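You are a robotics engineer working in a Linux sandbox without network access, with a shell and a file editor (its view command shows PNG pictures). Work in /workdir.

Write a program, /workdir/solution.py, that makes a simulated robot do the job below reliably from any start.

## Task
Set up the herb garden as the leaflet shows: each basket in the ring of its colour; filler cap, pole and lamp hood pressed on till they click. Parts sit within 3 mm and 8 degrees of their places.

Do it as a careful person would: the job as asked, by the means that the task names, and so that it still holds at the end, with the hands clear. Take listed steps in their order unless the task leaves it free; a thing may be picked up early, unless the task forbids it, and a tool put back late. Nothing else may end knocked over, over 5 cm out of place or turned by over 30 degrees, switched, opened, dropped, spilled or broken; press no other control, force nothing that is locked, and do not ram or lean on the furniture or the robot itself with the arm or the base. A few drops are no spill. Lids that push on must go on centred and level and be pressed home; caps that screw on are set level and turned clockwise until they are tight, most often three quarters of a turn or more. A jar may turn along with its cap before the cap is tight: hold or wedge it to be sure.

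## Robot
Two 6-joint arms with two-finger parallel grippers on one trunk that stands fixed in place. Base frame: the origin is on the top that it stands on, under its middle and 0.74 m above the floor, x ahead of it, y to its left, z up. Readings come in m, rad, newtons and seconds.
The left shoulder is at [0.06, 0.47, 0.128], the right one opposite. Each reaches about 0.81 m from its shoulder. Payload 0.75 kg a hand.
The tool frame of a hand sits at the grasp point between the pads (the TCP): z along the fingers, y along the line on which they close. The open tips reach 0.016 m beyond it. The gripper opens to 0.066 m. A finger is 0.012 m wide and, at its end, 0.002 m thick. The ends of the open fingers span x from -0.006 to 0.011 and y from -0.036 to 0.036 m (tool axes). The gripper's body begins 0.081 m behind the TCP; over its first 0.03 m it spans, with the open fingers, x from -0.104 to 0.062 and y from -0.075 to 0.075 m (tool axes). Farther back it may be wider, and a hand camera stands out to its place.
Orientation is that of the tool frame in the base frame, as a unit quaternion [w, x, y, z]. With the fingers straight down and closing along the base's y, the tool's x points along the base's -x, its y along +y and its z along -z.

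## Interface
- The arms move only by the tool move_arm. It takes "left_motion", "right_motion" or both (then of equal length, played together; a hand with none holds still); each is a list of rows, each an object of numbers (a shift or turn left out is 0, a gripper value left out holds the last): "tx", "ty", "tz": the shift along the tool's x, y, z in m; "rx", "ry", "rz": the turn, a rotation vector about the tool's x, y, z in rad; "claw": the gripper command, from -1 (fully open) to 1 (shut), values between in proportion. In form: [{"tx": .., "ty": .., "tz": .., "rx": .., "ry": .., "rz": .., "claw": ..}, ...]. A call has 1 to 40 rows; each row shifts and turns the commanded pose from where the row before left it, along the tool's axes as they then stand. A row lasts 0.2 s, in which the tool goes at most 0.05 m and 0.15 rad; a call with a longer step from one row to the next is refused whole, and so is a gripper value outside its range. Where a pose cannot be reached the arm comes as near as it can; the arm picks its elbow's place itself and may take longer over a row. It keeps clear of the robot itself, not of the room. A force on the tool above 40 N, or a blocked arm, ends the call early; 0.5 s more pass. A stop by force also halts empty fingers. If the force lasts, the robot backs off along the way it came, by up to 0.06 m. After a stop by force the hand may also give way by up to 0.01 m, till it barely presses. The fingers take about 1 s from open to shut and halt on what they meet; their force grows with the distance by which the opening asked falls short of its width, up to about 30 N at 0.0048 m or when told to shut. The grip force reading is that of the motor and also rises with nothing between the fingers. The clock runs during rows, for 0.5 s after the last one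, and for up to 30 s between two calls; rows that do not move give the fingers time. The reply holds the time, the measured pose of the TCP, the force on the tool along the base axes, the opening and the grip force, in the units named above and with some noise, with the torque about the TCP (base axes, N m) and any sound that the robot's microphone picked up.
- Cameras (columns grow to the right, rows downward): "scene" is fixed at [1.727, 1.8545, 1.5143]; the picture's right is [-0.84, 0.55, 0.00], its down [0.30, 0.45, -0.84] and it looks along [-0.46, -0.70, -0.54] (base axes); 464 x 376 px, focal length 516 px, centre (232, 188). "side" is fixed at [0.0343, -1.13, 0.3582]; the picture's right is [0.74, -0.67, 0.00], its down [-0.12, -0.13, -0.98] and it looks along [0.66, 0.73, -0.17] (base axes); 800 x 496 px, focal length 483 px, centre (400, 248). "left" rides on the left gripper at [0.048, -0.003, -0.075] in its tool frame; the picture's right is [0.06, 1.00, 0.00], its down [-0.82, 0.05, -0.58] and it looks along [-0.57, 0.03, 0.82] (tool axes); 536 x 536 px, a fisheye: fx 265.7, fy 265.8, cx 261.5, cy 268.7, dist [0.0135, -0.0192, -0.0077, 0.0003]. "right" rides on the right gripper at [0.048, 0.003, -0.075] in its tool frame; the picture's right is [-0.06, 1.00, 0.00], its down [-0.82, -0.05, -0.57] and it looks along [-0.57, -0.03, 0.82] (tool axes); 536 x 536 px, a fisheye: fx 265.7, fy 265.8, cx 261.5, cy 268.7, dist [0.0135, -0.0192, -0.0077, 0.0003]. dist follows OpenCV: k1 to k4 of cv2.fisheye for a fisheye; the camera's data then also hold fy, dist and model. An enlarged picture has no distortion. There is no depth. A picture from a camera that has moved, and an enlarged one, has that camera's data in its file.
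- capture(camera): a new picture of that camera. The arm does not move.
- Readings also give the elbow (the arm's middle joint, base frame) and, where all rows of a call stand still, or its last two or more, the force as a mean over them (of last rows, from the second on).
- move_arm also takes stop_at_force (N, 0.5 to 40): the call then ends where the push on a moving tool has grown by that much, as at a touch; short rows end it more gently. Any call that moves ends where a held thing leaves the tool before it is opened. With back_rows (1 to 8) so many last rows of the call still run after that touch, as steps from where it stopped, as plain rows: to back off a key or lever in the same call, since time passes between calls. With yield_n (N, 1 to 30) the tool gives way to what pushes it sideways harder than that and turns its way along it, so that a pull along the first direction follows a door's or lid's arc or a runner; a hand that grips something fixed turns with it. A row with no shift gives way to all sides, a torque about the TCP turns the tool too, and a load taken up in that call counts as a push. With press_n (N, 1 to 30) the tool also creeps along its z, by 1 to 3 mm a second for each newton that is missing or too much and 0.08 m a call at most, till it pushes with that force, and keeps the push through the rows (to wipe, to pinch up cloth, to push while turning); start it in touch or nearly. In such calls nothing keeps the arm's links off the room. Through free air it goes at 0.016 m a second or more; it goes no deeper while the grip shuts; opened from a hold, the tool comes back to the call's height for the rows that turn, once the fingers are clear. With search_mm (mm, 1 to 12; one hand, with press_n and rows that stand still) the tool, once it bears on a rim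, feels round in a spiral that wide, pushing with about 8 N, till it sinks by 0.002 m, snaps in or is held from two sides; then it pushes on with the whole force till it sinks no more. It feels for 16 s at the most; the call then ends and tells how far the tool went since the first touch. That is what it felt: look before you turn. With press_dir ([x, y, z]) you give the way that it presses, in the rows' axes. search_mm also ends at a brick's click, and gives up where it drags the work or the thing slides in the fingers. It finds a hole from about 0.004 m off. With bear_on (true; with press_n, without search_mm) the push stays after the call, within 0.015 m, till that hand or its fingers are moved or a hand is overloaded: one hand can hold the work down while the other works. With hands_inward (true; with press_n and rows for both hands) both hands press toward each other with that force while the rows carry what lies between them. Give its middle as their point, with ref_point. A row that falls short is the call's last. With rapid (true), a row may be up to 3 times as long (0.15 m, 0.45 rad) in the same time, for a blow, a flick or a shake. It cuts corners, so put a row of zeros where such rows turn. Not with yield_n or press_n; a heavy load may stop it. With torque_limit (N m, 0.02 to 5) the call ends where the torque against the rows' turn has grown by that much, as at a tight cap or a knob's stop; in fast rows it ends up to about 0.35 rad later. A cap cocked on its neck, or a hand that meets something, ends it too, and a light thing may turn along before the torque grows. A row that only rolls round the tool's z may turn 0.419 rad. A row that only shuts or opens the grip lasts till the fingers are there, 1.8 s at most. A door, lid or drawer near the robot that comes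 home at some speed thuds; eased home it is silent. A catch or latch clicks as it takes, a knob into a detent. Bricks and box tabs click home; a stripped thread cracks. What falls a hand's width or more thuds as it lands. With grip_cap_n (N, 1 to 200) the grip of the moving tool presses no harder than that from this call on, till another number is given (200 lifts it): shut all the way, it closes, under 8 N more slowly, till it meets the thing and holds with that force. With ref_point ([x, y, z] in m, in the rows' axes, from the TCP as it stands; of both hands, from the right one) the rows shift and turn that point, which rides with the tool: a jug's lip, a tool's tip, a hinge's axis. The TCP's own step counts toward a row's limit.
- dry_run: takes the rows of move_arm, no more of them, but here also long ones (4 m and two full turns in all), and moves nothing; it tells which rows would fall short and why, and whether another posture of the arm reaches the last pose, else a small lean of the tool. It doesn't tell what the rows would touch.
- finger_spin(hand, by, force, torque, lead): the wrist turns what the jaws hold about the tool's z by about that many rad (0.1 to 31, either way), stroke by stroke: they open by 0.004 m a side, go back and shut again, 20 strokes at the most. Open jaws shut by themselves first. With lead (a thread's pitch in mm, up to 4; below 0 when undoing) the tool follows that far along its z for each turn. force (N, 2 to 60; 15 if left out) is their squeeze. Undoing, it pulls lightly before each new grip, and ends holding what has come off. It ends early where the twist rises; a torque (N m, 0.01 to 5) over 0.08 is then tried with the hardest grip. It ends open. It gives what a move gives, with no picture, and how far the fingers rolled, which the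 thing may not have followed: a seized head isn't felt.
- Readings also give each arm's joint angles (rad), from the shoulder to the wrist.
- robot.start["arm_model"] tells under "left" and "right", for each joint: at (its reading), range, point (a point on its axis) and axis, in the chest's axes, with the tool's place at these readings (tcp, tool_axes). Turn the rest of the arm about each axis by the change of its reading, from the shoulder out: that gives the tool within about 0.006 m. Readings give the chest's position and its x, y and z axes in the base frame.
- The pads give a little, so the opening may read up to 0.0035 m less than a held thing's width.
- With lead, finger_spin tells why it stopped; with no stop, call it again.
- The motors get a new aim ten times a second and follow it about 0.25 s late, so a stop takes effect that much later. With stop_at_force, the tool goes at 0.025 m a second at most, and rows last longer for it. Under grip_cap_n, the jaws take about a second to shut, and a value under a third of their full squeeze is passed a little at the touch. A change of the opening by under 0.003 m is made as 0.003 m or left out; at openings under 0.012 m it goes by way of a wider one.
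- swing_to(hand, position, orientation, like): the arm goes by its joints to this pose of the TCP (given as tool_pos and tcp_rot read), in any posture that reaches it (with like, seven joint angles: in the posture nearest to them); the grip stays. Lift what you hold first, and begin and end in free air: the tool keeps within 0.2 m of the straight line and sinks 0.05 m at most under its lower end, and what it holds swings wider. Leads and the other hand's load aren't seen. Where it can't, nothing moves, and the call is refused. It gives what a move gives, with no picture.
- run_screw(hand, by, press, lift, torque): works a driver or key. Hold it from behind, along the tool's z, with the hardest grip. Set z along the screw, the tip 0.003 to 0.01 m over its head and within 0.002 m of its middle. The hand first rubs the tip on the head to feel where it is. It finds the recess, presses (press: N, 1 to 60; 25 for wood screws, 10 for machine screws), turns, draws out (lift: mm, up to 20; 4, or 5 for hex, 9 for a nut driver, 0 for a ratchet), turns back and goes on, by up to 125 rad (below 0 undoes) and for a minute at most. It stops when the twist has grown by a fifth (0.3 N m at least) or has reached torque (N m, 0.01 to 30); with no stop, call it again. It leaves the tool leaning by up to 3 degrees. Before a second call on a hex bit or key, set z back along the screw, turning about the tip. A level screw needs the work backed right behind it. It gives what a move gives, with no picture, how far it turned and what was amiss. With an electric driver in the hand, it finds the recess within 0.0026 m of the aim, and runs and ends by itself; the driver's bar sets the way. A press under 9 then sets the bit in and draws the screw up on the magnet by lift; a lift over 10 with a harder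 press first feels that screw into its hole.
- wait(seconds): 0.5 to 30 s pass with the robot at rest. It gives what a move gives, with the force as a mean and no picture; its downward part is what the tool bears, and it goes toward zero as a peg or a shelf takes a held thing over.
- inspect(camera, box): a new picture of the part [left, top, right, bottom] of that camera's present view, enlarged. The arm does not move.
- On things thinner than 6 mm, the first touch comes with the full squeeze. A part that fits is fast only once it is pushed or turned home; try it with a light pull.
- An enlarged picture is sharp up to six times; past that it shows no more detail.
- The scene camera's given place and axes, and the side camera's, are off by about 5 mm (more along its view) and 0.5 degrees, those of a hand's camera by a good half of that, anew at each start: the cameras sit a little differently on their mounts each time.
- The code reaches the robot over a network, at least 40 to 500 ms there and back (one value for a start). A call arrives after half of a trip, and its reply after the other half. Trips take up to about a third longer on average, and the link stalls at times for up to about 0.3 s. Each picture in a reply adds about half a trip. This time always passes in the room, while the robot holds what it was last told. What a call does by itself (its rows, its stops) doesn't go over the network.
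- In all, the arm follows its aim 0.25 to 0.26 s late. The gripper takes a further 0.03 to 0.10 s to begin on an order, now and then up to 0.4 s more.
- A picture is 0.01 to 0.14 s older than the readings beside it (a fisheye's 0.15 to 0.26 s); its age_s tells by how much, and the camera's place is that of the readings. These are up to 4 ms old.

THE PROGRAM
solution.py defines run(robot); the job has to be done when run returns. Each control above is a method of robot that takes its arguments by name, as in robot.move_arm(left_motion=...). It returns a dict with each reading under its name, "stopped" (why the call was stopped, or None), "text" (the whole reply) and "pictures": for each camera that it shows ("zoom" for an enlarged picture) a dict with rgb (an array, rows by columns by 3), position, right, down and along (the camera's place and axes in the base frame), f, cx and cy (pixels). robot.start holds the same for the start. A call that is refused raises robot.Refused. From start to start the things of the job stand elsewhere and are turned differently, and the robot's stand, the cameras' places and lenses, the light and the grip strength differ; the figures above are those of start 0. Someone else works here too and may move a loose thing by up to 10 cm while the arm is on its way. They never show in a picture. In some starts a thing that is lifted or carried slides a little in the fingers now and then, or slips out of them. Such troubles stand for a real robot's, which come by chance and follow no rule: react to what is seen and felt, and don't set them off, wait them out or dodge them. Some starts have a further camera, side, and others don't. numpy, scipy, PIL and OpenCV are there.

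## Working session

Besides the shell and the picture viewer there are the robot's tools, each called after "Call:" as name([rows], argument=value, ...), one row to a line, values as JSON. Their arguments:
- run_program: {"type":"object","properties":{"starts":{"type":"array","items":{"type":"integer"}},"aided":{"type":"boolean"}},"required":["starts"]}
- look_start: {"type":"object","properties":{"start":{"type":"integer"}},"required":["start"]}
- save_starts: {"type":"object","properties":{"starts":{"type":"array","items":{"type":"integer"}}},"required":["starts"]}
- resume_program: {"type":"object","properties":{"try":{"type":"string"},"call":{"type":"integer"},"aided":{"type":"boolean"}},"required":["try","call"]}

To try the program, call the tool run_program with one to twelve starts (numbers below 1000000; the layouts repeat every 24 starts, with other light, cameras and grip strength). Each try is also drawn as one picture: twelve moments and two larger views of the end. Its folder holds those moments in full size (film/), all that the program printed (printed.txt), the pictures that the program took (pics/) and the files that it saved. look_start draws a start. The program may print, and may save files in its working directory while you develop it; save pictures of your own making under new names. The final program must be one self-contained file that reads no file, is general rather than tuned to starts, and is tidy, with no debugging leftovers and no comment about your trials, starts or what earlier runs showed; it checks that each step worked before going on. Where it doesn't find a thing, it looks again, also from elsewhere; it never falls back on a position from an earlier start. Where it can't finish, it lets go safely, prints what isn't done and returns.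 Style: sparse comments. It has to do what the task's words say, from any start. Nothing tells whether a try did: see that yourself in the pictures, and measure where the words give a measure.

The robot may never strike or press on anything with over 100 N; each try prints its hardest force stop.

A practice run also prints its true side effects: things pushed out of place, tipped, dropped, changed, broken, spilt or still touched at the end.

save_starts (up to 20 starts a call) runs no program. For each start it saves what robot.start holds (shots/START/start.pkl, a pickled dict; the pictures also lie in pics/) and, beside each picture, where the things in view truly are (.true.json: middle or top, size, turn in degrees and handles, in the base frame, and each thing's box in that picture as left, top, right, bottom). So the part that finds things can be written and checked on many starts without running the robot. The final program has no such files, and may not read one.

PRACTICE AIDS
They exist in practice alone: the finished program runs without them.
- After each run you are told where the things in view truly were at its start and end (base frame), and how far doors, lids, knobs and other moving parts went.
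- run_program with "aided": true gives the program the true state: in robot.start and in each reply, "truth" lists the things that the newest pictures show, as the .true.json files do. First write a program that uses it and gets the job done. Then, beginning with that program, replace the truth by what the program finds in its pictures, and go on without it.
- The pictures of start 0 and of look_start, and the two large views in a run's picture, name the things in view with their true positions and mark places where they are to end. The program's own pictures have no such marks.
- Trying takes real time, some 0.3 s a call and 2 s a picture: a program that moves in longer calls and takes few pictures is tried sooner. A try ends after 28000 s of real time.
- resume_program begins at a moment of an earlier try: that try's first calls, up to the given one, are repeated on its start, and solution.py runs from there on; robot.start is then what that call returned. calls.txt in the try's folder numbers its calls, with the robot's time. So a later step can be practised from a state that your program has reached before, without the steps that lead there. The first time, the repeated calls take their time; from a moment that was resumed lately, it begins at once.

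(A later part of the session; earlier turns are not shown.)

```bash
cd /workdir && cat src/p3_models.py src/p4_arm.py
```

```text
# ---------------------------------------------------------------- the parts

TRAY = 0.004
HUES = {"green": (-0.6, 1, -0.4), "yellow": (0.5, 0.5, -1), "red": (1, -0.5, -0.5),
        "purple": (0.45, -1, 0.55), "blue": (-1, 0, 1)}
PAINTS = {"green": (25, 70, 30), "yellow": (130, 100, 14), "red": (135, 35, 27),
          "purple": (85, 48, 108), "blue": (17, 52, 96)}
RINGS = {"green": (-0.09, -0.0283, 0), "yellow": (0, -0.0283, 0), "red": (0.09, -0.0283, 0),
         "purple": (-0.045, 0.0298, 0), "blue": (0.045, 0.0298, 0)}
FILLER = np.array([0.11, 0.034, 0])
SOCKET = np.array([0, 0.077, 0.075])
PINCH = np.array([0.003, 0, 0.008])
TIP = np.array([0.003, 0, 0.016])
TILTS = [*range(0, 55, 5), 65, 80, 90, 105, 125, 135, -15, -30, -40, -50, -65, -90, -125, -135]


def pinches(point, width, headings, tilts):
    """Tool poses that pinch a point of a part, each with the width between the fingers."""
    return [(shift(point) @ pointing(*np.radians([heading, tilt])) @ shift(-PINCH), width)
            for tilt in tilts for heading in headings]


class Shape:
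    """A kind of part.

    contours: convex solids whose outline shows, each with its tint and number of samples
    details: further edges; brinks: edges that show only where they hide a drop
    shade: the height under which edges are of no use
    turns: the symmetry, 0 if round; rest: its height when it stands loose
    falls: the axis and the angle by which it may lie toppled
    """

    def __init__(self, contours, grips, squeeze, paint=None, details=(), brinks=(), bulk=None, shade=-1.0,
                 turns=0, rest=TRAY, falls=(), milky=False):
        self.contours, self.details, self.brinks, self.shade = contours, list(details), brinks, shade
        self.grips, self.widths = (np.array(a) for a in zip(*grips))
        self.squeeze, self.paint, self.turns, self.milky = squeeze, paint, turns, milky
        self.spins = turn(2, np.linspace(0, 2 * PI, turns or 24, endpoint=False))
        self.solids = bulk or [solid for solid, _, _ in contours]
        self.hulls = [hull(solid) for solid in self.solids]
        corners = np.concatenate(self.solids)
        self.size, self.height = norm(corners[:, :2], axis=1).max(), corners[:, 2].max()
        self.core = (self.solids[0].min(0) + self.solids[0].max(0)) / 2
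        self.cloud = np.concatenate([cloud(solid) for solid in self.solids])
        self.stances = [shift(0, 0, rest)]
        for axis, angle in falls:
            T = turn(axis, np.radians(angle)) @ shift(0, 0, -self.height / 2)
            self.stances.append(raised(T, TRAY / 2 - apply(T, corners)[:, 2].min()))

    def edges(self, eye):
        near = [e[((eye - e[:, 0]) * e[:, 2]).sum(1) < 0] for e in self.brinks]
        e = np.concatenate(outline(self.contours, eye) + self.details + near)
        return e[e[:, 0, 2] > self.shade]

    def rough(self, eye):
        if not self.contours:
            e = self.edges(eye)
            return e[::len(e) // 56]
        e = np.concatenate(outline(self.contours, eye, 80 / sum(n for _, _, n in self.contours)))
        if self.milky:
            e[:, 3] = BRIGHT
        return e[e[:, 0, 2] > self.shade]

    def twisted(self, M):
        return abs(wrap(self.turns * yaw_of(M))) / max(self.turns, 1)

    def apart(self, A, B):
        """How far the part moves from pose A to pose B, apart from its symmetry."""
        M = inv(A) @ B
        return max(norm(M[:3, 3]), norm(apply(M, self.height * EZ) - self.height * EZ), self.twisted(M) * self.size)

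    def doubt(self, pose, across, up=0.0005, lean=0.01):
        """The covariance of a part that rests about at this pose."""
        size = self.size if upright(pose) else max(self.size, self.height / 2)
        yaw = min(0.25, across / size) if self.turns or not upright(pose) else 1e-4
        return carried(spread(across, across, up, lean, lean, yaw), shift(-apply(pose, self.height / 2 * EZ)) @ pose)

    def coloured(self, rgb):
        if self.paint is None:
            return np.ones(rgb.shape[:-1], bool)
        seen, paint = (rgb + 1).sum(-1), np.array(self.paint)
        off = norm((rgb + 1) / seen[..., None] - paint / paint.sum(), axis=-1)
        return (off < 0.05 + 0.2 * np.ptp(paint) / paint.sum()) & (0.35 * paint.sum() < seen) & (seen < 2.4 * paint.sum())

    def painted(self, shot, T):
        """Whether the picture has the part's colour at this pose."""
        P = apply(T, self.core + 0.6 * (self.solids[0] - self.core))
        P = P[shot.shows(P)]
        return self.paint is None or len(P) > 0 and self.coloured(np.median(shot.sample(shot.pixels(P)[None])[0], 0))


def cloud(solid):
    """Points that fill a solid well enough to check its way."""
    low, high = solid.min(0), solid.max(0)
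    points = grid(*[np.linspace(a, b, int((b - a) / 0.025) + 2) for a, b in zip(low, high)])
    points = np.concatenate([points[(points @ FACETS.T < hull(solid) + 0.002).all(1)], solid[(solid @ FACETS.T).argmax(0)]])
    return np.unique(points.round(3), axis=0)


def tank_shape():
    socket = block(0.0165, 0.0645, 0.0895, 0, 0.075)
    walls = [block(0.135, y - 0.002, y + 0.002, 0, 0.075) for y in (-0.0605, 0.0605)]
    ends = [block(0.002, -0.0625, 0.0625, 0, 0.075) + x * EX for x in (-0.133, 0.133)]
    grips = pinches((0, 0.079, 0.066), 0.033, (90, 270), (0, 15))
    for x, y in grid([-0.1, -0.05, 0.05, 0.1], [-0.061, 0.061]).tolist() + [(0, -0.061)]:
        grips += pinches((x, y, 0.062), 0.003, (0, 180), (0, 15))
    for x in (-0.1335, 0.1335):
        grips += pinches((x, 0, 0.062), 0.003, (90, 270), (0, 15))
    return Shape([(block(0.135, -0.0625, 0.0625, 0, 0.075, 0.007), WHITE, 175), (socket, WHITE, 45)], grips, 40,
                 details=[frame(SOCKET, 0.0125, 0.0085, -BRIGHT, 4)],
                 brinks=[frame(0.075 * EZ, 0.1318, 0.0593, BRIGHT, 20, -1)],
                 bulk=walls + ends + [socket, block(0.0265, -0.0205, 0.0205, 0, 0.012)], shade=0.025, turns=1, rest=0)


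def deck_shape():
    details = [circle(FILLER, 0.0097, ANY, 12)]
    for colour, at in RINGS.items():
        details += [circle(at, 0.0291, HUES[colour], 36), circle(at, 0.0153, HUES[colour], 18, -1)]
    return Shape([], pinches((0, 0.02, 0.0115), 0.006, (90, 270), range(-20, 53, 4)), 40, details=details,
                 bulk=[block(0.135, -0.0625, 0.0625, -0.004, 0), block(0.003, 0.012, 0.048, 0, 0.016)],
                 turns=1, rest=TRAY + 0.012)


def hood_shape():
    slits = [line((s * 0.035, y + t * 0.001, 0.014), (s * 0.085, y + t * 0.001, 0.014), t * EY, -BRIGHT, 3, 0.15)
             for s in (-1, 1) for y in -0.07 + 0.008 * np.arange(-2, 3) for t in (-1, 1)]
    contours = [(block(0.1095, -0.1065, -0.0335, 0, 0.014, 0.004, 0.003), WHITE, 126),
                (block(0.0145, -0.0115, 0.0115, 0, 0.03), WHITE, 28), (block(0.006, -0.095, -0.0115, 0.002, 0.028), WHITE, 46)]
    return Shape(contours, pinches((0, -0.055, 0.0245), 0.012, [270], range(-20, 45, 5)), 40,
                 details=slits, shade=0.005, turns=1)


def pole_shape():
    tenon = np.concatenate([block(0.008, -0.005, 0.005, 0.137, 0.159), block(0.006, -0.003, 0.003, 0.159, 0.162)])
    grips = pinches((0, 0, 0.127), 0.022, [90], TILTS) + pinches((0, 0, 0.127), 0.014, [0], TILTS)
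    creases = [line((x, y, 0.03), (x, y, 0.137), (-x, -y, 0), ANY, 24) for x, y in grid([-0.011, 0.011], [-0.007, 0.007])]
    return Shape([(block(0.011, -0.007, 0.007, 0, 0.137), ANY, 70), (tenon, -BRIGHT, 70)], grips, 40,
                 brinks=[frame(0.137 * EZ, 0.011, 0.007, ANY, 10, -1), *creases], shade=0.026, turns=2, falls=[(0, 90), (1, 90)])


def pump_shape():
    contours = [(block(0.022, -0.016, 0.016, 0, 0.03, 0.0025, 0.0025), -BRIGHT, 82),
                (lathe((0.004, 0.03), (0.004, 0.042), n=12), -BRIGHT, 18)]
    grips = pinches((0, 0, 0.0245), 0.032, [0], TILTS) + pinches((0, 0, 0.0245), 0.044, [90], TILTS)
    return Shape(contours, grips, 25, (45, 44, 43), turns=2, falls=[(0, 90), (1, 90)])


def socket_shape():
    details = [frame(ZERO, 0.0125, 0.0085, -BRIGHT, 8), frame(ZERO, 0.0165, 0.0125, BRIGHT, 8)]
    return Shape([], pinches(ZERO, 0.033, [90], [0]), 0, details=details,
                 bulk=[block(0.0165, -0.0125, 0.0125, -0.075, 0)], turns=2)


def round_shape(profiles, tint, height, width, squeeze, paint, falls, **more):
    sizes = [norm(np.ptp(lathe(*profile), axis=0)) for profile in profiles]
    contours = [(lathe(*profile), tint, 100 * size / sum(sizes)) for profile, size in zip(profiles, sizes)]
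    return Shape(contours, pinches((0, 0, height), width, [0], TILTS), squeeze, paint,
                 falls=[(1, angle) for angle in falls], **more)


TANK, DECK, HOOD = tank_shape(), deck_shape(), hood_shape()
POLE, PUMP, MOUTH = pole_shape(), pump_shape(), socket_shape()
BASKETS = {colour: round_shape([[(0.02, 0.034), (0.02, 0.044)], [(0.0104, 0), (0.015, 0.034)]], HUES[colour],
                               0.043, 0.039, 12, PAINTS[colour], (74, 180), shade=0.014,
                               details=[circle((0, 0, 0.044), 0.014, HUES[colour], 30, -1)]) for colour in HUES}
CONE = round_shape([[(0.007, 0), (0.0105, 0.034), (0.0105, 0.05)]], -BRIGHT, 0.044, 0.021, 6, (56, 42, 33), (86, 180),
                   shade=0.014)
DOME = round_shape([[(0.023, 0), (0.023, 0.0245), (0.0145, 0.034)]], ANY, 0.017, 0.046, 9, (142, 146, 138), (180, 90),
                   milky=True)
CAP = round_shape([[(0.014, 0.008), (0.014, 0.02), (0.012, 0.022)], [(0.009, 0), (0.009, 0.008)]], WHITE, 0.018, 0.028, 20,
                  (190, 185, 176), (180, 90, 58), shade=0.007)


def finger_edges(gap):
    e = []
    for s in (-1, 1):
        y = s * gap / 2
        e += [line((-0.0015, y, 0.0154), (-0.0124, y, -0.05), (-1, -s, 0), -BRIGHT, 24, 0.03),
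              line((-0.0015, y, 0.0154), (0.0083, y, 0.0154), (0, -s, 1), -BRIGHT, 10, 0.15),
              line((0.0083, y + s * 0.0018, 0.0154), (0.0174, y + s * 0.0105, -0.02), (1, s, 0), -BRIGHT, 20, 0.05)]
    return np.concatenate(e)


def finger_solids(gap):
    blade = [(-0.0015, 0, 0.0154), (0.0083, 0, 0.0154), (0.0083, 0.002, 0.0154), (-0.0015, 0.002, 0.0154),
             (-0.014, 0, -0.06), (-0.014, 0.02, -0.06), (0.025, 0, -0.05), (0.025, 0.019, -0.05)]
    knuckle = [(x, y, z) for x, z in ((0.023, -0.04), (0.031, -0.048), (0.031, -0.06), (-0.005, -0.075))
               for y in (0, 0.024)]
    return [(np.array(p) + [0, gap / 2, 0]) * [1, s, 1] for s in (-1, 1) for p in (blade, knuckle)]


def finger_balls(gap):
    """Balls (x, y, z, radius) that cover the fingers."""
    up, across, out, side = grid(np.linspace(0, 1, 9) ** 1.3, np.linspace(0, 1, 4), [0, 1], [-1, 1]).T
    x = (1 - across) * (-0.004 - 0.012 * up) + across * (0.009 + 0.021 * up)
    return np.c_[x, side * (gap / 2 + out * (0.003 + 0.02 * up)), 0.016 - 0.074 * up, 0.002 * up]


BODY = np.concatenate([
    grid([-0.01, 0.01], np.linspace(-0.063, 0.063, 8), [-0.088], [0.018]),
    grid([-0.015, 0.015], np.linspace(-0.045, 0.045, 5), [-0.068], [0.016]),
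    grid([0.035, 0.053], [-0.008, 0.008], [-0.084, -0.105], [0.016]),
    grid([-0.04, -0.067, -0.094], [-0.016, 0.016], [-0.11, -0.13], [0.022]),
    grid([0], [0], [-0.125, -0.16, -0.2], [0.045])])


# ---------------------------------------------------------------- moving an arm

OPEN, HOVER, REACH = 0.066, 0.045, 0.592
FRICTION = np.array([4.7, 11.5, 10.0, 4.0, 3.3, 6.0]) / 1000


def sag(q):
    upper, fore, hand = levers(q)
    outer = fore + 0.4 * hand
    return np.array([0, 0.047 * upper + 0.035 * outer, 0.031 * outer, 0, 0.035 * hand, 0])


def within_limits(q):
    return ((q > LOWEST + 0.08) & (q < HIGHEST - 0.08)).all(-1)


def within_reach(side, T):
    w = wrist_of(side, T)
    span = np.sqrt(max(REACH ** 2 - w[2] ** 2, 0.01))
    return shift(*(w[:2] * min(0, span / norm(w[:2]) - 1)), 0) @ T


def opening(width):
    return min(OPEN, max(width + 0.015, 0.024))


def eased(n):
    return (1 - np.cos(PI * np.arange(1, n + 1) / n)) / 2


def row_of(step):
    return dict(zip(("tx", "ty", "tz", "rx", "ry", "rz"), map(float, step)))


class Setback(Exception):
    """Something did not work out, and is worth another try."""


class Stuck(Exception):
    """The job cannot be finished."""


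class Arm:
    """Moves the true tool pose. The command leads each soft joint by its sag and its friction."""

    def __init__(self, robot, side, survey):
        self.robot, self.side, self.survey = robot, side, survey
        self.aim = None
        self.bias, self.way, self.friction = np.zeros(6), np.zeros(6), FRICTION
        self.clicks = 0
        self.load = self.hold = self.home = None
        self.width = 0.0
        self.hear(robot.start)

    def hear(self, reply):
        q = np.array(reply[self.side + "_joint angles"])[[0, 1, 3, 4, 5, 6]]
        P = forward(self.side, q + np.vstack([np.zeros(6), 1e-6 * np.eye(6)]))[:, :3, 3]
        J = (P[1:] - P[0]).T / 1e-6
        self.q = q + J.T @ np.linalg.solve(J @ J.T + 0.04 * np.eye(3), reply[self.side + "_tool_pos"] - P[0])
        self.gap = reply[self.side + "_finger_gap"]
        self.clicks += any(sound in reply["text"].lower() for sound in ("click", "snap"))
        self.stopped = reply.get("stopped")

    @property
    def pose(self):
        return self.survey.tool(self.side, self.q)

    def joints(self, T):
        return self.survey.joints(self.side, T)

    def send(self, rows, **options):
        self.hear(self.robot.move_arm(**{self.side + "_motion": rows}, **options))
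        if self.stopped:
            self.aim = None

    def sync(self):
        """Gives an absolute command, so that the rows start from a known pose."""
        q = self.q - sag(self.q) - self.bias
        T = forward(self.side, q)
        x, y, z, w = Rotation.from_matrix(T[:3, :3]).as_quat().tolist()
        with contextlib.suppress(self.robot.Refused):
            self.hear(self.robot.swing_to(hand=self.side, position=T[:3, 3].tolist(), orientation=[w, x, y, z],
                                          like=np.insert(q, 2, 0).tolist()))
        self.aim, self.way = T, np.zeros(6)

    def follow(self, path, gap=None, free=True, **options):
        """Leads the joints through a list of readings, a row for each."""
        if self.aim is None:
            self.sync()
        start, q, aim, command = self.q, self.q, self.aim, backward(self.side, self.aim)
        rows = []
        for goal in path:
            moves = np.abs(goal - q) > 0.0007
            self.way = np.where(moves, np.sign(goal - q), self.way)
            q = np.where(moves, goal, q)
            command = np.where(moves, q - sag(q) - self.bias + self.friction * self.way, command)
            end = forward(self.side, command)
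            step = untwist(inv(aim) @ end)
            for left in range(int(max(norm(step[:3]) / 0.049, norm(step[3:]) / 0.148)) + 1, 0, -1):
                step = untwist(inv(aim) @ end) / left
                rows.append(row_of(step))
                aim = aim @ twist(step)
        if gap is not None:
            rows[0]["claw"] = float(1 - 2 * gap / OPEN)
        self.aim = aim
        for i in range(0, len(rows), 40):
            self.send(rows[i:i + 40], **options)
            if self.stopped:
                raise Setback(f"the {self.side} arm was stopped: {self.stopped}")
        if free:
            miss = (np.abs(q - start) > 0.002) * np.clip(self.q - q, -0.01, 0.01)
            self.bias += 0.15 * miss
            self.friction = np.clip(self.friction - 0.15 * miss * self.way, 0.2 * FRICTION, 2 * FRICTION)

    def glide(self, T, speed=0.12, **options):
        """A straight line."""
        start = self.pose
        d = untwist(inv(start) @ T)
        n = int(max(norm(d[:3]) / speed, norm(d[3:]) / 0.4) / 0.2) + 2
        self.follow(self.joints(start @ twist(eased(n)[:, None] * d)), **options)

    def sweep(self, goal, **options):
        """Joint by joint to these readings, through free air."""
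        path = forward(self.side, np.linspace(self.q, goal, 9))
        d = untwist(inv(path[:-1]) @ path[1:])
        n = int(max(norm(d[:, :3], axis=1).sum() / 0.03, norm(d[:, 3:], axis=1).sum() / 0.095)) + 2
        self.follow(self.q + eased(n)[:, None] * (goal - self.q), **options)

    def trim(self, T, point, tolerance=0.0005):
        """Brings a point of the tool over its place at T. The last bit is left to the wrist, which sticks least."""
        def miss(poses):
            return np.c_[(T - poses)[:, :2] @ np.r_[point, 1], 0.03 * wrap(yaw_of(T @ inv(poses)))]

        for attempt in range(5):
            q = self.q + np.vstack([np.zeros(6), 1e-4 * np.eye(6)[3:]])
            m = miss(self.survey.tool(self.side, q))
            dbg("   trim", m[0] * 1e3)  #D
            if norm(m[0]) < tolerance:
                return
            if attempt < 2 and norm(m[0, :2]) > 0.004:
                self.glide(raised(T, max(0.0, self.pose[2, 3] - T[2, 3] - 0.002)))
            else:
                step = np.linalg.solve((m[0] - m[1:]).T / 1e-4, m[0])
                self.follow([self.q + np.r_[0, 0, 0, np.clip(step, -0.04, 0.04)]] * 2)

    def sink(self, depth):
        self.glide(raised(self.pose, -depth), 0.04, free=False)

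    def rise(self, height=HOVER):
        self.glide(within_reach(self.side, raised(self.pose, height)), 0.08)

    def grip(self, gap, **options):
        self.send([{"claw": float(1 - 2 * gap / OPEN)}], **options)

    def push(self, force):
        """Presses along the fingers with this force, and eases off again."""
        self.send([{"tz": 0.0}] * 15, press_n=force)
        dbg("  pushed", force, self.pose[:3, 3], self.robot.last[self.side + "_contact_force"])  #D
        self.aim = None

    def rest(self, seconds=0.5):
        self.hear(self.robot.wait(seconds=seconds))

    def look(self):
        self.rest()
        shot = Shot(self.robot.capture(camera=self.side)["pictures"][self.side])
        shot.side, shot.q, shot.gap = self.side, self.q, self.gap
        return shot.behind([apply(inv(self.survey.mount(self.side)), solid) for solid in finger_solids(self.gap)])


def mount_of(start, side):
    w, x, y, z = start[side + "_tcp_rot"]
    tool = shift(start[side + "_tool_pos"])
    tool[:3, :3] = Rotation.from_quat([x, y, z, w]).as_matrix()
    return inv(tool) @ Shot(start["pictures"][side]).read
```

```bash
cd /workdir && cat src/p5_scene.py
```

```text
# ---------------------------------------------------------------- what stands where

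LEAFLET = [hull(block(0.02, -0.12, 0.3, 0, 0.28 - 0.06 * k) + (0.12 + 0.0375 * k) * EX) for k in range(5)]
PARKED = {"right": (0.36, -0.48, 0.24, 0, 5), "left": (0.36, 0.46, 0.26, 0, 5)}


def posture(x, y, z, heading, tilt):
    return shift(x, y, z) @ pointing(*np.radians([heading, tilt]))


class Thing:
    """A part; it rides with its base, which is an arm, another thing or None."""

    def __init__(self, name, shape, local, base=None):
        self.name, self.shape, self.local, self.base = name, shape, local, base
        self.mark, self.lost = None, False

    @property
    def pose(self):
        return self.local if self.base is None else self.base.pose @ self.local

    @property
    def steady(self):
        """The pose, levelled if the part stands upright; a toppled round part has its y axis level."""
        T = self.pose
        if upright(T):
            middle = shift(0, 0, self.shape.height / 2)
            return levelled(T @ middle) @ inv(middle)
        return T if self.shape.turns else T @ turn(2, np.arctan2(T[2, 1], T[2, 0]))

    @property
    def centre(self):
        return apply(self.pose, self.shape.core)

    def put(self, pose, base):
        self.base, self.local = base, pose if base is None else inv(base.pose) @ pose

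    def move(self, pose):
        """Takes along whatever the thing is built on."""
        if isinstance(self.base, Thing):
            self.base.move(pose @ inv(self.local))
        else:
            self.put(pose, self.base)


class Scene:
    """Keeps track of the things by sight, and takes the arms past them."""

    def __init__(self, robot):
        self.survey = Survey({side: mount_of(robot.start, side) for side in SIDE})
        self.arms = {side: Arm(robot, side, self.survey) for side in SIDE}
        self.things = []

    def fit(self, shot, shape, pose, cov, itself=None):
        camera = self.survey.camera(shot)
        guess = inv(camera) @ pose
        shot.blockers = []
        for thing in self.things:
            M = inv(thing.pose) @ camera
            way = apply(M, np.linspace(0, 1, 12)[:, None] * guess[:3, 3])
            near = norm(way[:, :2], axis=1).min() < shape.size + thing.shape.size + shape.height
            if near and thing is not itself and not thing.lost:
                shot.blockers += [(M, extent) for extent in thing.shape.hulls]
        fit = settle(shot, shape, guess, cov)
        fit.pose = camera @ fit.T
        fit.good = fit.support > 0.6 and fit.share > 0.12
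        if itself: dbg("  fit", itself.name, fit.support, fit.share, (untwist(inv(pose) @ fit.pose) * 1e3).round(1)); keep(shot, fit, itself)  #D
        return fit

    def vacant(self, point):
        return not any((FACETS @ apply(inv(thing.pose), point) < extent + 0.002).all()
                       for thing in self.things if not thing.lost for extent in thing.shape.hulls)

    def agree(self, shots, shape, pose, cov):
        """Fits a part to one shot after the other; gives how well they agree on it, and its pose."""
        supports = []
        for shot in shots:
            fit = self.fit(shot, shape, pose, cov)
            if not supports and not (fit.good and fit.share > 0.4 and shape.painted(shot, fit.T)):
                return 0.0, pose
            if fit.share > 0.4:
                supports.append(fit.support)
            if fit.good:
                pose, cov = fit.pose, 0.1 * cov + 4 * fit.cov
        if not self.vacant(apply(pose, shape.core)):
            return 0.0, pose
        return np.mean(sorted(supports)[-3:]) - 0.1 * (len(supports) < 2), pose

    def discover(self, shots, shape, centre, half, stance, lean=0.01):
        """The places at which the shots agree on such a part, as scores and poses, best first."""
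        found = []
        for shot in shots:
            for T in search(shot, self.survey.camera(shot), shape, centre, half, stance):
                if not any(score > 0.7 and shape.apart(T, other) < 0.008 for score, other in found):
                    order = [shot] + [other for other in shots if other is not shot]
                    found.append(self.agree(order, shape, T, shape.doubt(T, 0.003, 0.003, lean)))
        best = []
        for score, T in sorted(found, key=lambda f: -f[0]):
            if score > 0.66 and all(norm(apply(T, shape.core) - apply(other, shape.core)) > 1.5 * shape.size for _, other in best):
                dbg("  found", score, T[:3, 3], np.degrees(yaw_of(T)), lean_of(T))  #D
                best.append((score, T))
        return best

    def landmark(self, shot, name, shape, centre, half):
        """Finds a large part with a camera that may not be calibrated yet."""
        poses = search(shot, self.survey.camera(shot), shape, centre, half, shape.stances[0])[:4]
        fits = [self.fit(shot, shape, T, spread(0.008, 0.008, 0.015, 0.06, 0.06, 0.08)) for T in poses]
        fit = max(fits, key=lambda f: f.support * min(f.share, 0.7), default=None)
        dbg("  landmark", name, [(round(float(f.support), 2), round(f.share, 2)) for f in fits])  #D
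        if fit and fit.support > 0.68 and fit.share > 0.55:
            thing = Thing(name, shape, levelled(fit.pose, shape.stances[0][2, 3]))
            thing.mark = self.survey.add_mark(thing.pose)
            self.survey.add(shot, thing.mark, fit)
            return thing

    def learn(self, shot, thing):
        """Calibrates by a thing that has kept its place since it got its mark."""
        T, cov = self.survey.expect(shot, thing.mark)
        fit = self.fit(shot, thing.shape, self.survey.camera(shot) @ T, cov, thing)
        off = untwist(inv(T) @ fit.T)
        dbg("  learn", off @ inv(cov + fit.cov) @ off)  #D
        if fit.support > 0.65 and fit.share > 0.3 and off @ inv(cov + fit.cov) @ off < 80:
            self.survey.add(shot, thing.mark, fit)
        thing.move(self.survey.mark(thing.mark))

    def learn_fingers(self, shot):
        shot = shot.bare()
        T, cov = self.survey.expect(shot, None)
        poses = T @ shift(grid(*[np.linspace(-0.006, 0.006, 13)] * 3))
        e = finger_edges(shot.gap)
        fit = Fit(shot, lambda eye: e, T, cov, (6, 4, 3, 2), poses[scan(shot, lambda eye: e, poses, 0.001).argmax()])
        dbg("  fingers", fit.support)  #D
        if fit.support > 0.7:
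            self.survey.add(shot, None, fit)

    def room(self, arm, poses, gap, touch=(), laden=False):
        """For each tool pose the least distance from the arm to anything; the fingers may touch what is listed."""
        q = arm.joints(poses)
        fingers = finger_balls(gap)
        balls = np.concatenate([fingers, BODY])
        if laden:
            balls = np.concatenate([balls, np.pad(apply(arm.load.local, arm.load.shape.cloud), ((0, 0), (0, 1)))])
        wrist, elbow = apply(poses, [-HAND * EZ]), elbow_of(arm.side, q)[:, None]
        along = np.linspace(0, 1, 7)[:, None]
        P = np.concatenate([apply(poses, balls[:, :3]), wrist + along * (elbow - wrist),
                            elbow + along * (SHOULDER[arm.side] - elbow)], 1)
        radius = np.broadcast_to(np.r_[balls[:, 3], np.full(14, 0.045)], P.shape[:2])
        room = P[..., 2] - radius - TRAY
        room[:, :len(fingers)] += 0.012 * bool(touch)
        others = [(thing.pose, thing.shape.hulls, thing in touch) for thing in self.things
                  if thing is not arm.load and not thing.lost]
        for pose, hulls, spared in others + [(np.eye(4), LEAFLET, False)]:
            bounds = np.max(hulls, 0)
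            low, high = -bounds[[8, 12, -1]], bounds[[0, 4, -2]]
            near = P[..., 2] - radius < pose[2, 3] + norm(np.maximum(high, -low) * pose[2, :3], 1) + 0.03
            near[:, :len(fingers)] &= not spared
            L = apply(inv(pose), P[near])
            close = np.maximum(low - L, L - high).max(1) < radius[near] + 0.03
            near[near] = close
            if close.any():
                along_facets = L[close] @ FACETS.T
                distance = np.min([(along_facets - extent).max(1) for extent in hulls], 0)
                room[near] = np.minimum(room[near], distance - radius[near])
        return np.minimum(room.min(1), 0.03)

    def comfort(self, arm, poses, gap, touch, rise):
        """Rates tool poses that are to be reached from above; well under zero they are of no use."""
        q, reach = arm.joints(poses), norm(wrist_of(arm.side, raised(poses, 0.5 * rise)), axis=1)
        tilt = PI - lean_of(poses)
        score = np.full(len(poses), -1.0)
        fine = (reach < REACH) & (tilt < 0.98) & within_limits(q)
        if fine.any():
            room = np.min([self.room(arm, raised(poses[fine], f * rise), gap, touch) for f in (0, 0.3, 1)], 0)
            awkward = 12 * np.maximum(reach - 0.565, 0) + 0.2 * tilt + 0.05 * np.abs(q[:, 5]) + 4 * np.abs(poses[:, 2, 1])
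            score[fine] = np.minimum(room, 0.012) * np.exp(-np.sign(room) * awkward[fine])
        return score

    def vantages(self, arm, point, distance, swings=(0,), tilts=(15,)):
        """Free tool poses from which the hand's camera sees the point; swings turn them off the arm's own heading."""
        aim = self.survey.mount(arm.side)[:3, 3] + distance * unit(np.array([-0.22, 0, 1]))
        heading = np.arctan2(*(point - SHOULDER[arm.side])[1::-1])
        found = []
        for swing in swings:
            wished = [raised(shift(point) @ pointing(heading + swing, np.radians(tilt)) @ shift(-aim), rise)
                      for rise in (0, 0.03, 0.06, 0.1) for tilt in tilts]
            poses = np.array([within_reach(arm.side, T) for T in wished])
            fine = within_limits(arm.joints(poses)) & (self.room(arm, poses, OPEN) > 0.02)
            cost = norm((poses - wished)[:, :3, 3], axis=1) + 0.04 * np.arange(len(poses)) / len(tilts)
            if fine.any():
                found.append(poses[np.argmin(np.where(fine, cost, 9))])
        return found

    def travel(self, arm, goal, gap=None):
        """Takes the tool to a pose, over whatever is in the way."""
        start, width = arm.pose, max(arm.gap, gap or 0)
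        best = None
        for rises in sorted(itertools.product((0, 0.04, 0.09, 0.15), repeat=2), key=sum):
            stops = [raised(T, rise) for T, rise in zip((start, goal), rises) if rise] + [goal]
            stops = np.array([arm.q] + [arm.joints(within_reach(arm.side, T)) for T in stops])
            q = np.concatenate([np.linspace(a, b, int(np.abs(b - a).max() / 0.05) + 3) for a, b in zip(stops, stops[1:])])
            poses = self.survey.tool(arm.side, q)
            room = self.room(arm, poses, width, laden=arm.load is not None)
            gone = np.r_[0, np.cumsum(norm(np.diff(poses[:, :3, 3], axis=0), axis=1))]
            wanted = np.minimum(0.025, np.minimum(room[0] + 0.4 * gone, room[-1] + 0.4 * (gone[-1] - gone)))
            lack = (wanted - room).max() + 3 * max(0, (np.minimum(wanted, 0.004) - room).max())
            if best is None or lack < best[0] - 0.002:
                best = lack, stops, rises
            if lack < 0.003:
                break
        dbg("  travel", goal[:3, 3], best[0], best[2])  #D
        for k, stop in enumerate(best[1][1:]):
            arm.sweep(stop, gap=gap if k == len(best[1]) - 2 else None)

    def view(self, arm, pose):
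        self.travel(arm, pose, OPEN)
        return arm.look()

    def park(self, arm):
        if norm((arm.pose - posture(*PARKED[arm.side]))[:3, 3]) > 0.04:
            self.travel(arm, posture(*PARKED[arm.side]), OPEN)

    def make_way(self, arm):
        for other in self.arms.values():
            if other is not arm and not other.load:
                self.park(other)
```

```bash
cd /workdir && cat src/p6_hands.py
```

```text
# ---------------------------------------------------------------- handling the parts

USABLE = -0.002


class Seat:
    """Where a part belongs on its base. It engages at entry above that place and is let go at drop.

    aside: where the part is held first, for a view of the seat; knob: where it is pressed to click
    """

    def __init__(self, shape, base, local, entry, drop, aside=(0, 0, 0.025), knob=None):
        self.shape, self.base, self.local, self.entry, self.drop = shape, base, local, entry, drop
        self.aside, self.knob = aside, knob
        self.part, self.clicked = None, False

    @property
    def pose(self):
        return self.local if self.base is None else levelled(self.base.pose @ self.local)

    @property
    def done(self):
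        return self.part is not None and (self.knob is None or self.clicked)

    def holds(self, pose, across=0.003, up=0.0035):
        M, middle = inv(self.pose) @ pose, self.shape.height / 2 * EZ
        off = apply(M, middle) - middle
        dbg("  holds", (off * 1e3).round(1), lean_of(M), self.shape.twisted(M))  #D
        return norm(off[:2]) < across and abs(off[2]) < up and max(lean_of(M), self.shape.twisted(M)) < np.radians(8)


class Hands(Scene):
    tank = deck = None

    @property
    def garden(self):
        """The part by which the tank, with all that is on it, is best seen."""
        return self.deck if self.deck.base is self.tank else self.tank

    def track(self, shot, thing, doubt=0.004, share=0.2):
        """Makes sure of a standing thing's place, if that share of it is in view; it may have been moved."""
        pose = thing.steady
        if thing is self.tank:
            thing = self.garden
            pose = levelled(self.tank.pose, 0) @ inv(self.tank.pose) @ thing.pose
        fit = self.fit(shot, thing.shape, pose, thing.shape.doubt(pose, doubt), thing)
        if fit.good and fit.share > 0.6 * share:
            thing.move(fit.pose)
        elif fit.share > share:
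            thing.lost = True
            raise Setback(f"the {thing.name} is not where it was")

    def spot(self, shot, thing, cov):
        """Corrects a thing's pose on its base, if it shows about there."""
        fit = self.fit(shot, thing.shape, thing.pose, cov, thing)
        if fit.good:
            thing.put(fit.pose, thing.base)
        return fit.good

    def feel(self, shot, arm):
        """Follows how the load lies in the fingers."""
        thing = arm.load
        pinched = shift(-PINCH) @ arm.hold
        fit = self.fit(shot, thing.shape, arm.pose @ arm.hold, carried(spread(0.001, 0.0005, 0.0005, 0.015, 0.04, 0.015), pinched), thing)
        if fit.support < 0.8:
            slid = [self.fit(shot, thing.shape, arm.pose @ arm.hold, carried(spread(s, 0.001, s, 0.03, 40 * s, 0.03), pinched), thing)
                    for s in (0.003, 0.007)]
            wide = max(slid, key=lambda f: f.support * f.good)
            if wide.good and wide.support > fit.support + 0.1:
                fit, arm.hold = wide, inv(arm.pose) @ wide.pose
        if fit.good:
            thing.put(fit.pose, arm)

    def ease(self, arm, shape, pose, touch, rise):
        """Rates each grip of a part at this pose, under each spin that leaves the part looking the same."""
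        poses = pose @ shape.spins[:, None] @ shape.grips
        score = np.empty(poses.shape[:2])
        for width in set(shape.widths):
            some = shape.widths == width
            score[:, some] = self.comfort(arm, poses[:, some].reshape(-1, 4, 4), opening(width), touch, rise).reshape(len(poses), -1)
        return score

    def grasp(self, arm, thing, k, spin=0):
        grip, width = thing.shape.spins[spin] @ thing.shape.grips[k], thing.shape.widths[k]
        self.make_way(arm)
        self.travel(arm, raised(thing.steady @ grip, HOVER), opening(width))
        shot = arm.look()
        self.track(shot, thing)
        for other in self.things:
            if other.base is None and other is not thing and norm(other.centre - thing.centre) < 0.13:
                self.track(shot, other, share=0.7)
        arm.trim(raised(thing.steady @ grip, HOVER), PINCH, 0.004)
        arm.glide(thing.steady @ grip, 0.06)
        self.track(arm.look(), thing, 0.002)
        target = thing.steady @ grip
        dbg("  at grasp", (untwist(inv(target) @ arm.pose) * 1e3).round(1), (arm.pose - target)[2, 3] * 1e3)  #D
        if abs((arm.pose - target)[2, 3]) > 0.002:
            arm.glide(target, 0.03)
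        arm.trim(target, PINCH, 0.001)
        arm.grip(0, grip_cap_n=thing.shape.squeeze)
        dbg("  gap", arm.gap, width)  #D
        if not max(width - 0.005, 0.001) < arm.gap < width + 0.004:
            thing.lost = True
            raise Setback(f"the {thing.name} is not between the fingers")
        arm.home = Seat(thing.shape, None, thing.steady, 0.025, 0.002)
        arm.load, arm.width = thing, arm.gap
        thing.put(thing.steady, arm)
        thing.local[1, 3] -= apply(thing.local, apply(grip, PINCH))[1]
        arm.hold = thing.local

    def release(self, arm, pose, base=None):
        thing, arm.load = arm.load, None
        thing.put(pose, base)
        arm.grip(opening(arm.width))
        arm.rise()

    def sight(self, arm, seat, doubt):
        """Looks at the load and at where it is to go; the deck hides the tank from the hand that holds it."""
        shot = arm.look()
        if seat.base and arm.load is self.deck:
            watcher = self.arms["left" if arm.side == "right" else "right"]
            watch = posture(-0.02, -0.22 * SIDE[watcher.side], 0.17, 85 * SIDE[watcher.side], 35)
            self.track(self.view(watcher, shift(self.tank.pose[:3, 3]) @ watch), self.tank, doubt)
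        elif seat.base:
            self.track(shot, self.tank, doubt)
            if seat.base.shape in (MOUTH, POLE):
                self.spot(shot, seat.base, seat.base.shape.doubt(seat.base.pose, 0.0015))
        self.feel(shot, arm)

    def place(self, arm, seat):
        thing, spins = arm.load, arm.load.shape.spins
        for attempt in range(3):
            places = raised(seat.pose, seat.drop) @ spins @ inv(thing.local)
            score = self.comfort(arm, places, opening(arm.width), [seat.base or self.deck], seat.entry + 0.01)
            if score.max() < 2 * USABLE:
                raise Setback(f"the {thing.name} lies badly in the fingers")
            spin = spins[score.argmax()]

            def over(height):
                return raised(seat.pose, height) @ spin @ inv(thing.local)

            self.travel(arm, shift(seat.aside) @ over(seat.entry + 0.005))
            self.sight(arm, seat, 0.005)
            arm.glide(over(seat.entry + 0.005), 0.06)
            self.sight(arm, seat, 0.002)
            arm.trim(over(seat.entry + 0.005), thing.local[:3, 3])
            for _ in range(2):
                high = (thing.pose - seat.pose)[2, 3] - seat.drop
                if high > 0.0015:
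                    arm.sink(high)
                dbg("  at place", (untwist(inv(seat.pose @ spin) @ thing.pose) * 1e3).round(1))  #D
            self.feel(arm.look(), arm)
            if seat.holds(thing.pose, 0.006, max(0.6 * seat.entry, 0.006)):
                return self.release(arm, seat.pose, seat.base)
            dbg("BLOCKED", thing.name)  #D
            arm.rise(seat.entry + 0.01)
            self.feel(arm.look(), arm)
        raise Setback(f"the {thing.name} does not go in")

    def carry(self, arm, thing, k, spin, seat):
        dbg("carry", arm.side, thing.name, thing.pose[:3, 3], lean_of(thing.pose), "grip", k, "to", seat.pose[:3, 3])  #D
        self.grasp(arm, thing, k, spin)
        arm.rise()
        self.feel(arm.look(), arm)
        self.place(arm, seat)

    def sits(self, shot, seat):
        """Whether the shot shows the part in its seat."""
        thing = seat.part
        if thing is not self.deck:
            self.track(shot, self.tank, 0.002)
        fit = self.fit(shot, thing.shape, seat.pose, thing.shape.doubt(seat.pose, 0.0015, 0.001, 0.03), thing)
        return fit.good and seat.holds(fit.pose)

    def confirm(self, arm, seat, shot):
        """Measures a part against its seat; in doubt, from other sides too."""
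        if self.sits(shot, seat):
            return
        dbg("DOUBT", seat.part.name)  #D
        for pose in self.vantages(arm, seat.part.centre, 0.17, (0, 0.9, -0.9), (20, 10, 30)):
            if self.sits(self.view(arm, pose), seat):
                return
        thing, seat.part = seat.part, None
        thing.put(thing.pose, None)
        thing.lost = True
        raise Setback(f"the {thing.name} does not sit right")

    def press(self, arm, seat):
        """Pushes a part home with the shut fingertips, harder and harder till it clicks."""
        thing, shot = seat.part, arm.look()
        self.track(shot, self.tank, 0.002)
        self.spot(shot, thing, thing.shape.doubt(thing.pose, 0.002, 0.2 * seat.entry, 0.03))
        knob = apply(thing.pose, seat.knob)
        thing.put(seat.pose, seat.base)
        if norm((knob - apply(seat.pose, seat.knob))[:2]) > 0.007:
            self.confirm(arm, seat, shot)
            knob = apply(seat.pose, seat.knob)
        headings = yaw_of(seat.pose) + (np.array([0, PI]) if thing is self.pole else np.arange(24) * PI / 12)
        poses = shift(knob) @ pointing(headings) @ shift(-TIP)
        target = poses[self.comfort(arm, poses, 0, [thing], 0.02).argmax()]
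        self.travel(arm, raised(target, 0.012), 0)
        arm.grip(0, grip_cap_n=25)
        arm.trim(raised(target, 0.012), TIP, 0.001)
        clicks = arm.clicks
        arm.sink((arm.pose - target)[2, 3])
        for force in (12, 21, 30):
            if arm.clicks == clicks:
                arm.push(force)
        seat.clicked = arm.clicks > clicks
        dbg("PRESSED", thing.name, seat.clicked, (apply(arm.pose, TIP) - apply(seat.pose, seat.knob)) * 1e3)  #D
        arm.rise()
        arm.grip(OPEN)
        if not seat.clicked:
            self.confirm(arm, seat, arm.look())
            raise Setback(f"the {thing.name} did not click")
        dbg("  sits", self.sits(arm.look(), seat))  #D

    def drag(self, goal, pivot):
        """The left hand slides the tank, taking new hold as often as its reach asks; it is turned at the pivot."""
        arm, tank = self.arms["left"], self.tank
        for _ in range(6):
            way = tank_way(levelled(tank.pose, 0), goal, pivot)
            if len(way) < 3:
                return
            reached = []
            for grip, width in zip(TANK.grips, TANK.widths):
                poses = way @ grip
                fine = (norm(wrist_of("left", poses), axis=1) < REACH - 0.008) & within_limits(arm.joints(poses))
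                easy = self.comfort(arm, poses[:1], opening(width), [tank], HOVER)[0]
                by_wall = width < 0.01
                usable = easy > 0.001 and by_wall == (self.garden is tank)
                reached.append((np.argmin(np.r_[fine, False]) * usable, easy - 0.05 * norm(grip[:2, 3])))
            k = max(range(len(reached)), key=reached.__getitem__)
            n = reached[k][0]
            dbg("drag", tank.pose[:2, 3], np.degrees(yaw_of(tank.pose)), "grip", k, TANK.grips[k][:3, 3], np.array(reached[k]), len(way))  #D
            if n < 2:
                raise Stuck("the tank is out of reach")
            self.grasp(arm, tank, k)
            at = eased(n + 2) * (n - 1)
            poses = np.array([blend(way[int(f)], way[min(int(f) + 1, n - 1)], f % 1) for f in at]) @ inv(way[0]) @ arm.pose
            lead = np.clip(0.2 * wrap(yaw_of(way[n - 1]) - yaw_of(way[0])), -0.07, 0.07)
            poses[:, :3, :3] = (turn(2, lead * np.minimum(at / 6, 1)) @ poses)[:, :3, :3]
            arm.follow(arm.joints(poses), free=False)
            self.release(arm, way[n - 1])
            for pose in self.vantages(arm, tank.pose[:3, 3], 0.3):
                self.track(self.view(arm, pose), tank, 0.008)
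        raise Setback("the tank does not come to its place")


def tank_way(start, goal, pivot):
    twisted = wrap(yaw_of(goal) - yaw_of(start))
    stops = [np.r_[start[:2, 3], 0], np.r_[goal[:2, 3], twisted]]
    if norm((stops[1] - stops[0]) / [0.018, 0.018, 0.12]) < 1:
        return start[None]
    if abs(twisted) > 0.4:
        stops[1:1] = np.r_[pivot[:2, 3], 0], np.r_[pivot[:2, 3], twisted]
    legs = [np.linspace(a, b, int(norm((b - a) / [0.008, 0.008, 0.06])) + 1, endpoint=False) for a, b in zip(stops, stops[1:])]
    return np.array([flat(x, y, 0, yaw_of(start) + a) for x, y, a in np.concatenate(legs + [stops[-1:]])])
```

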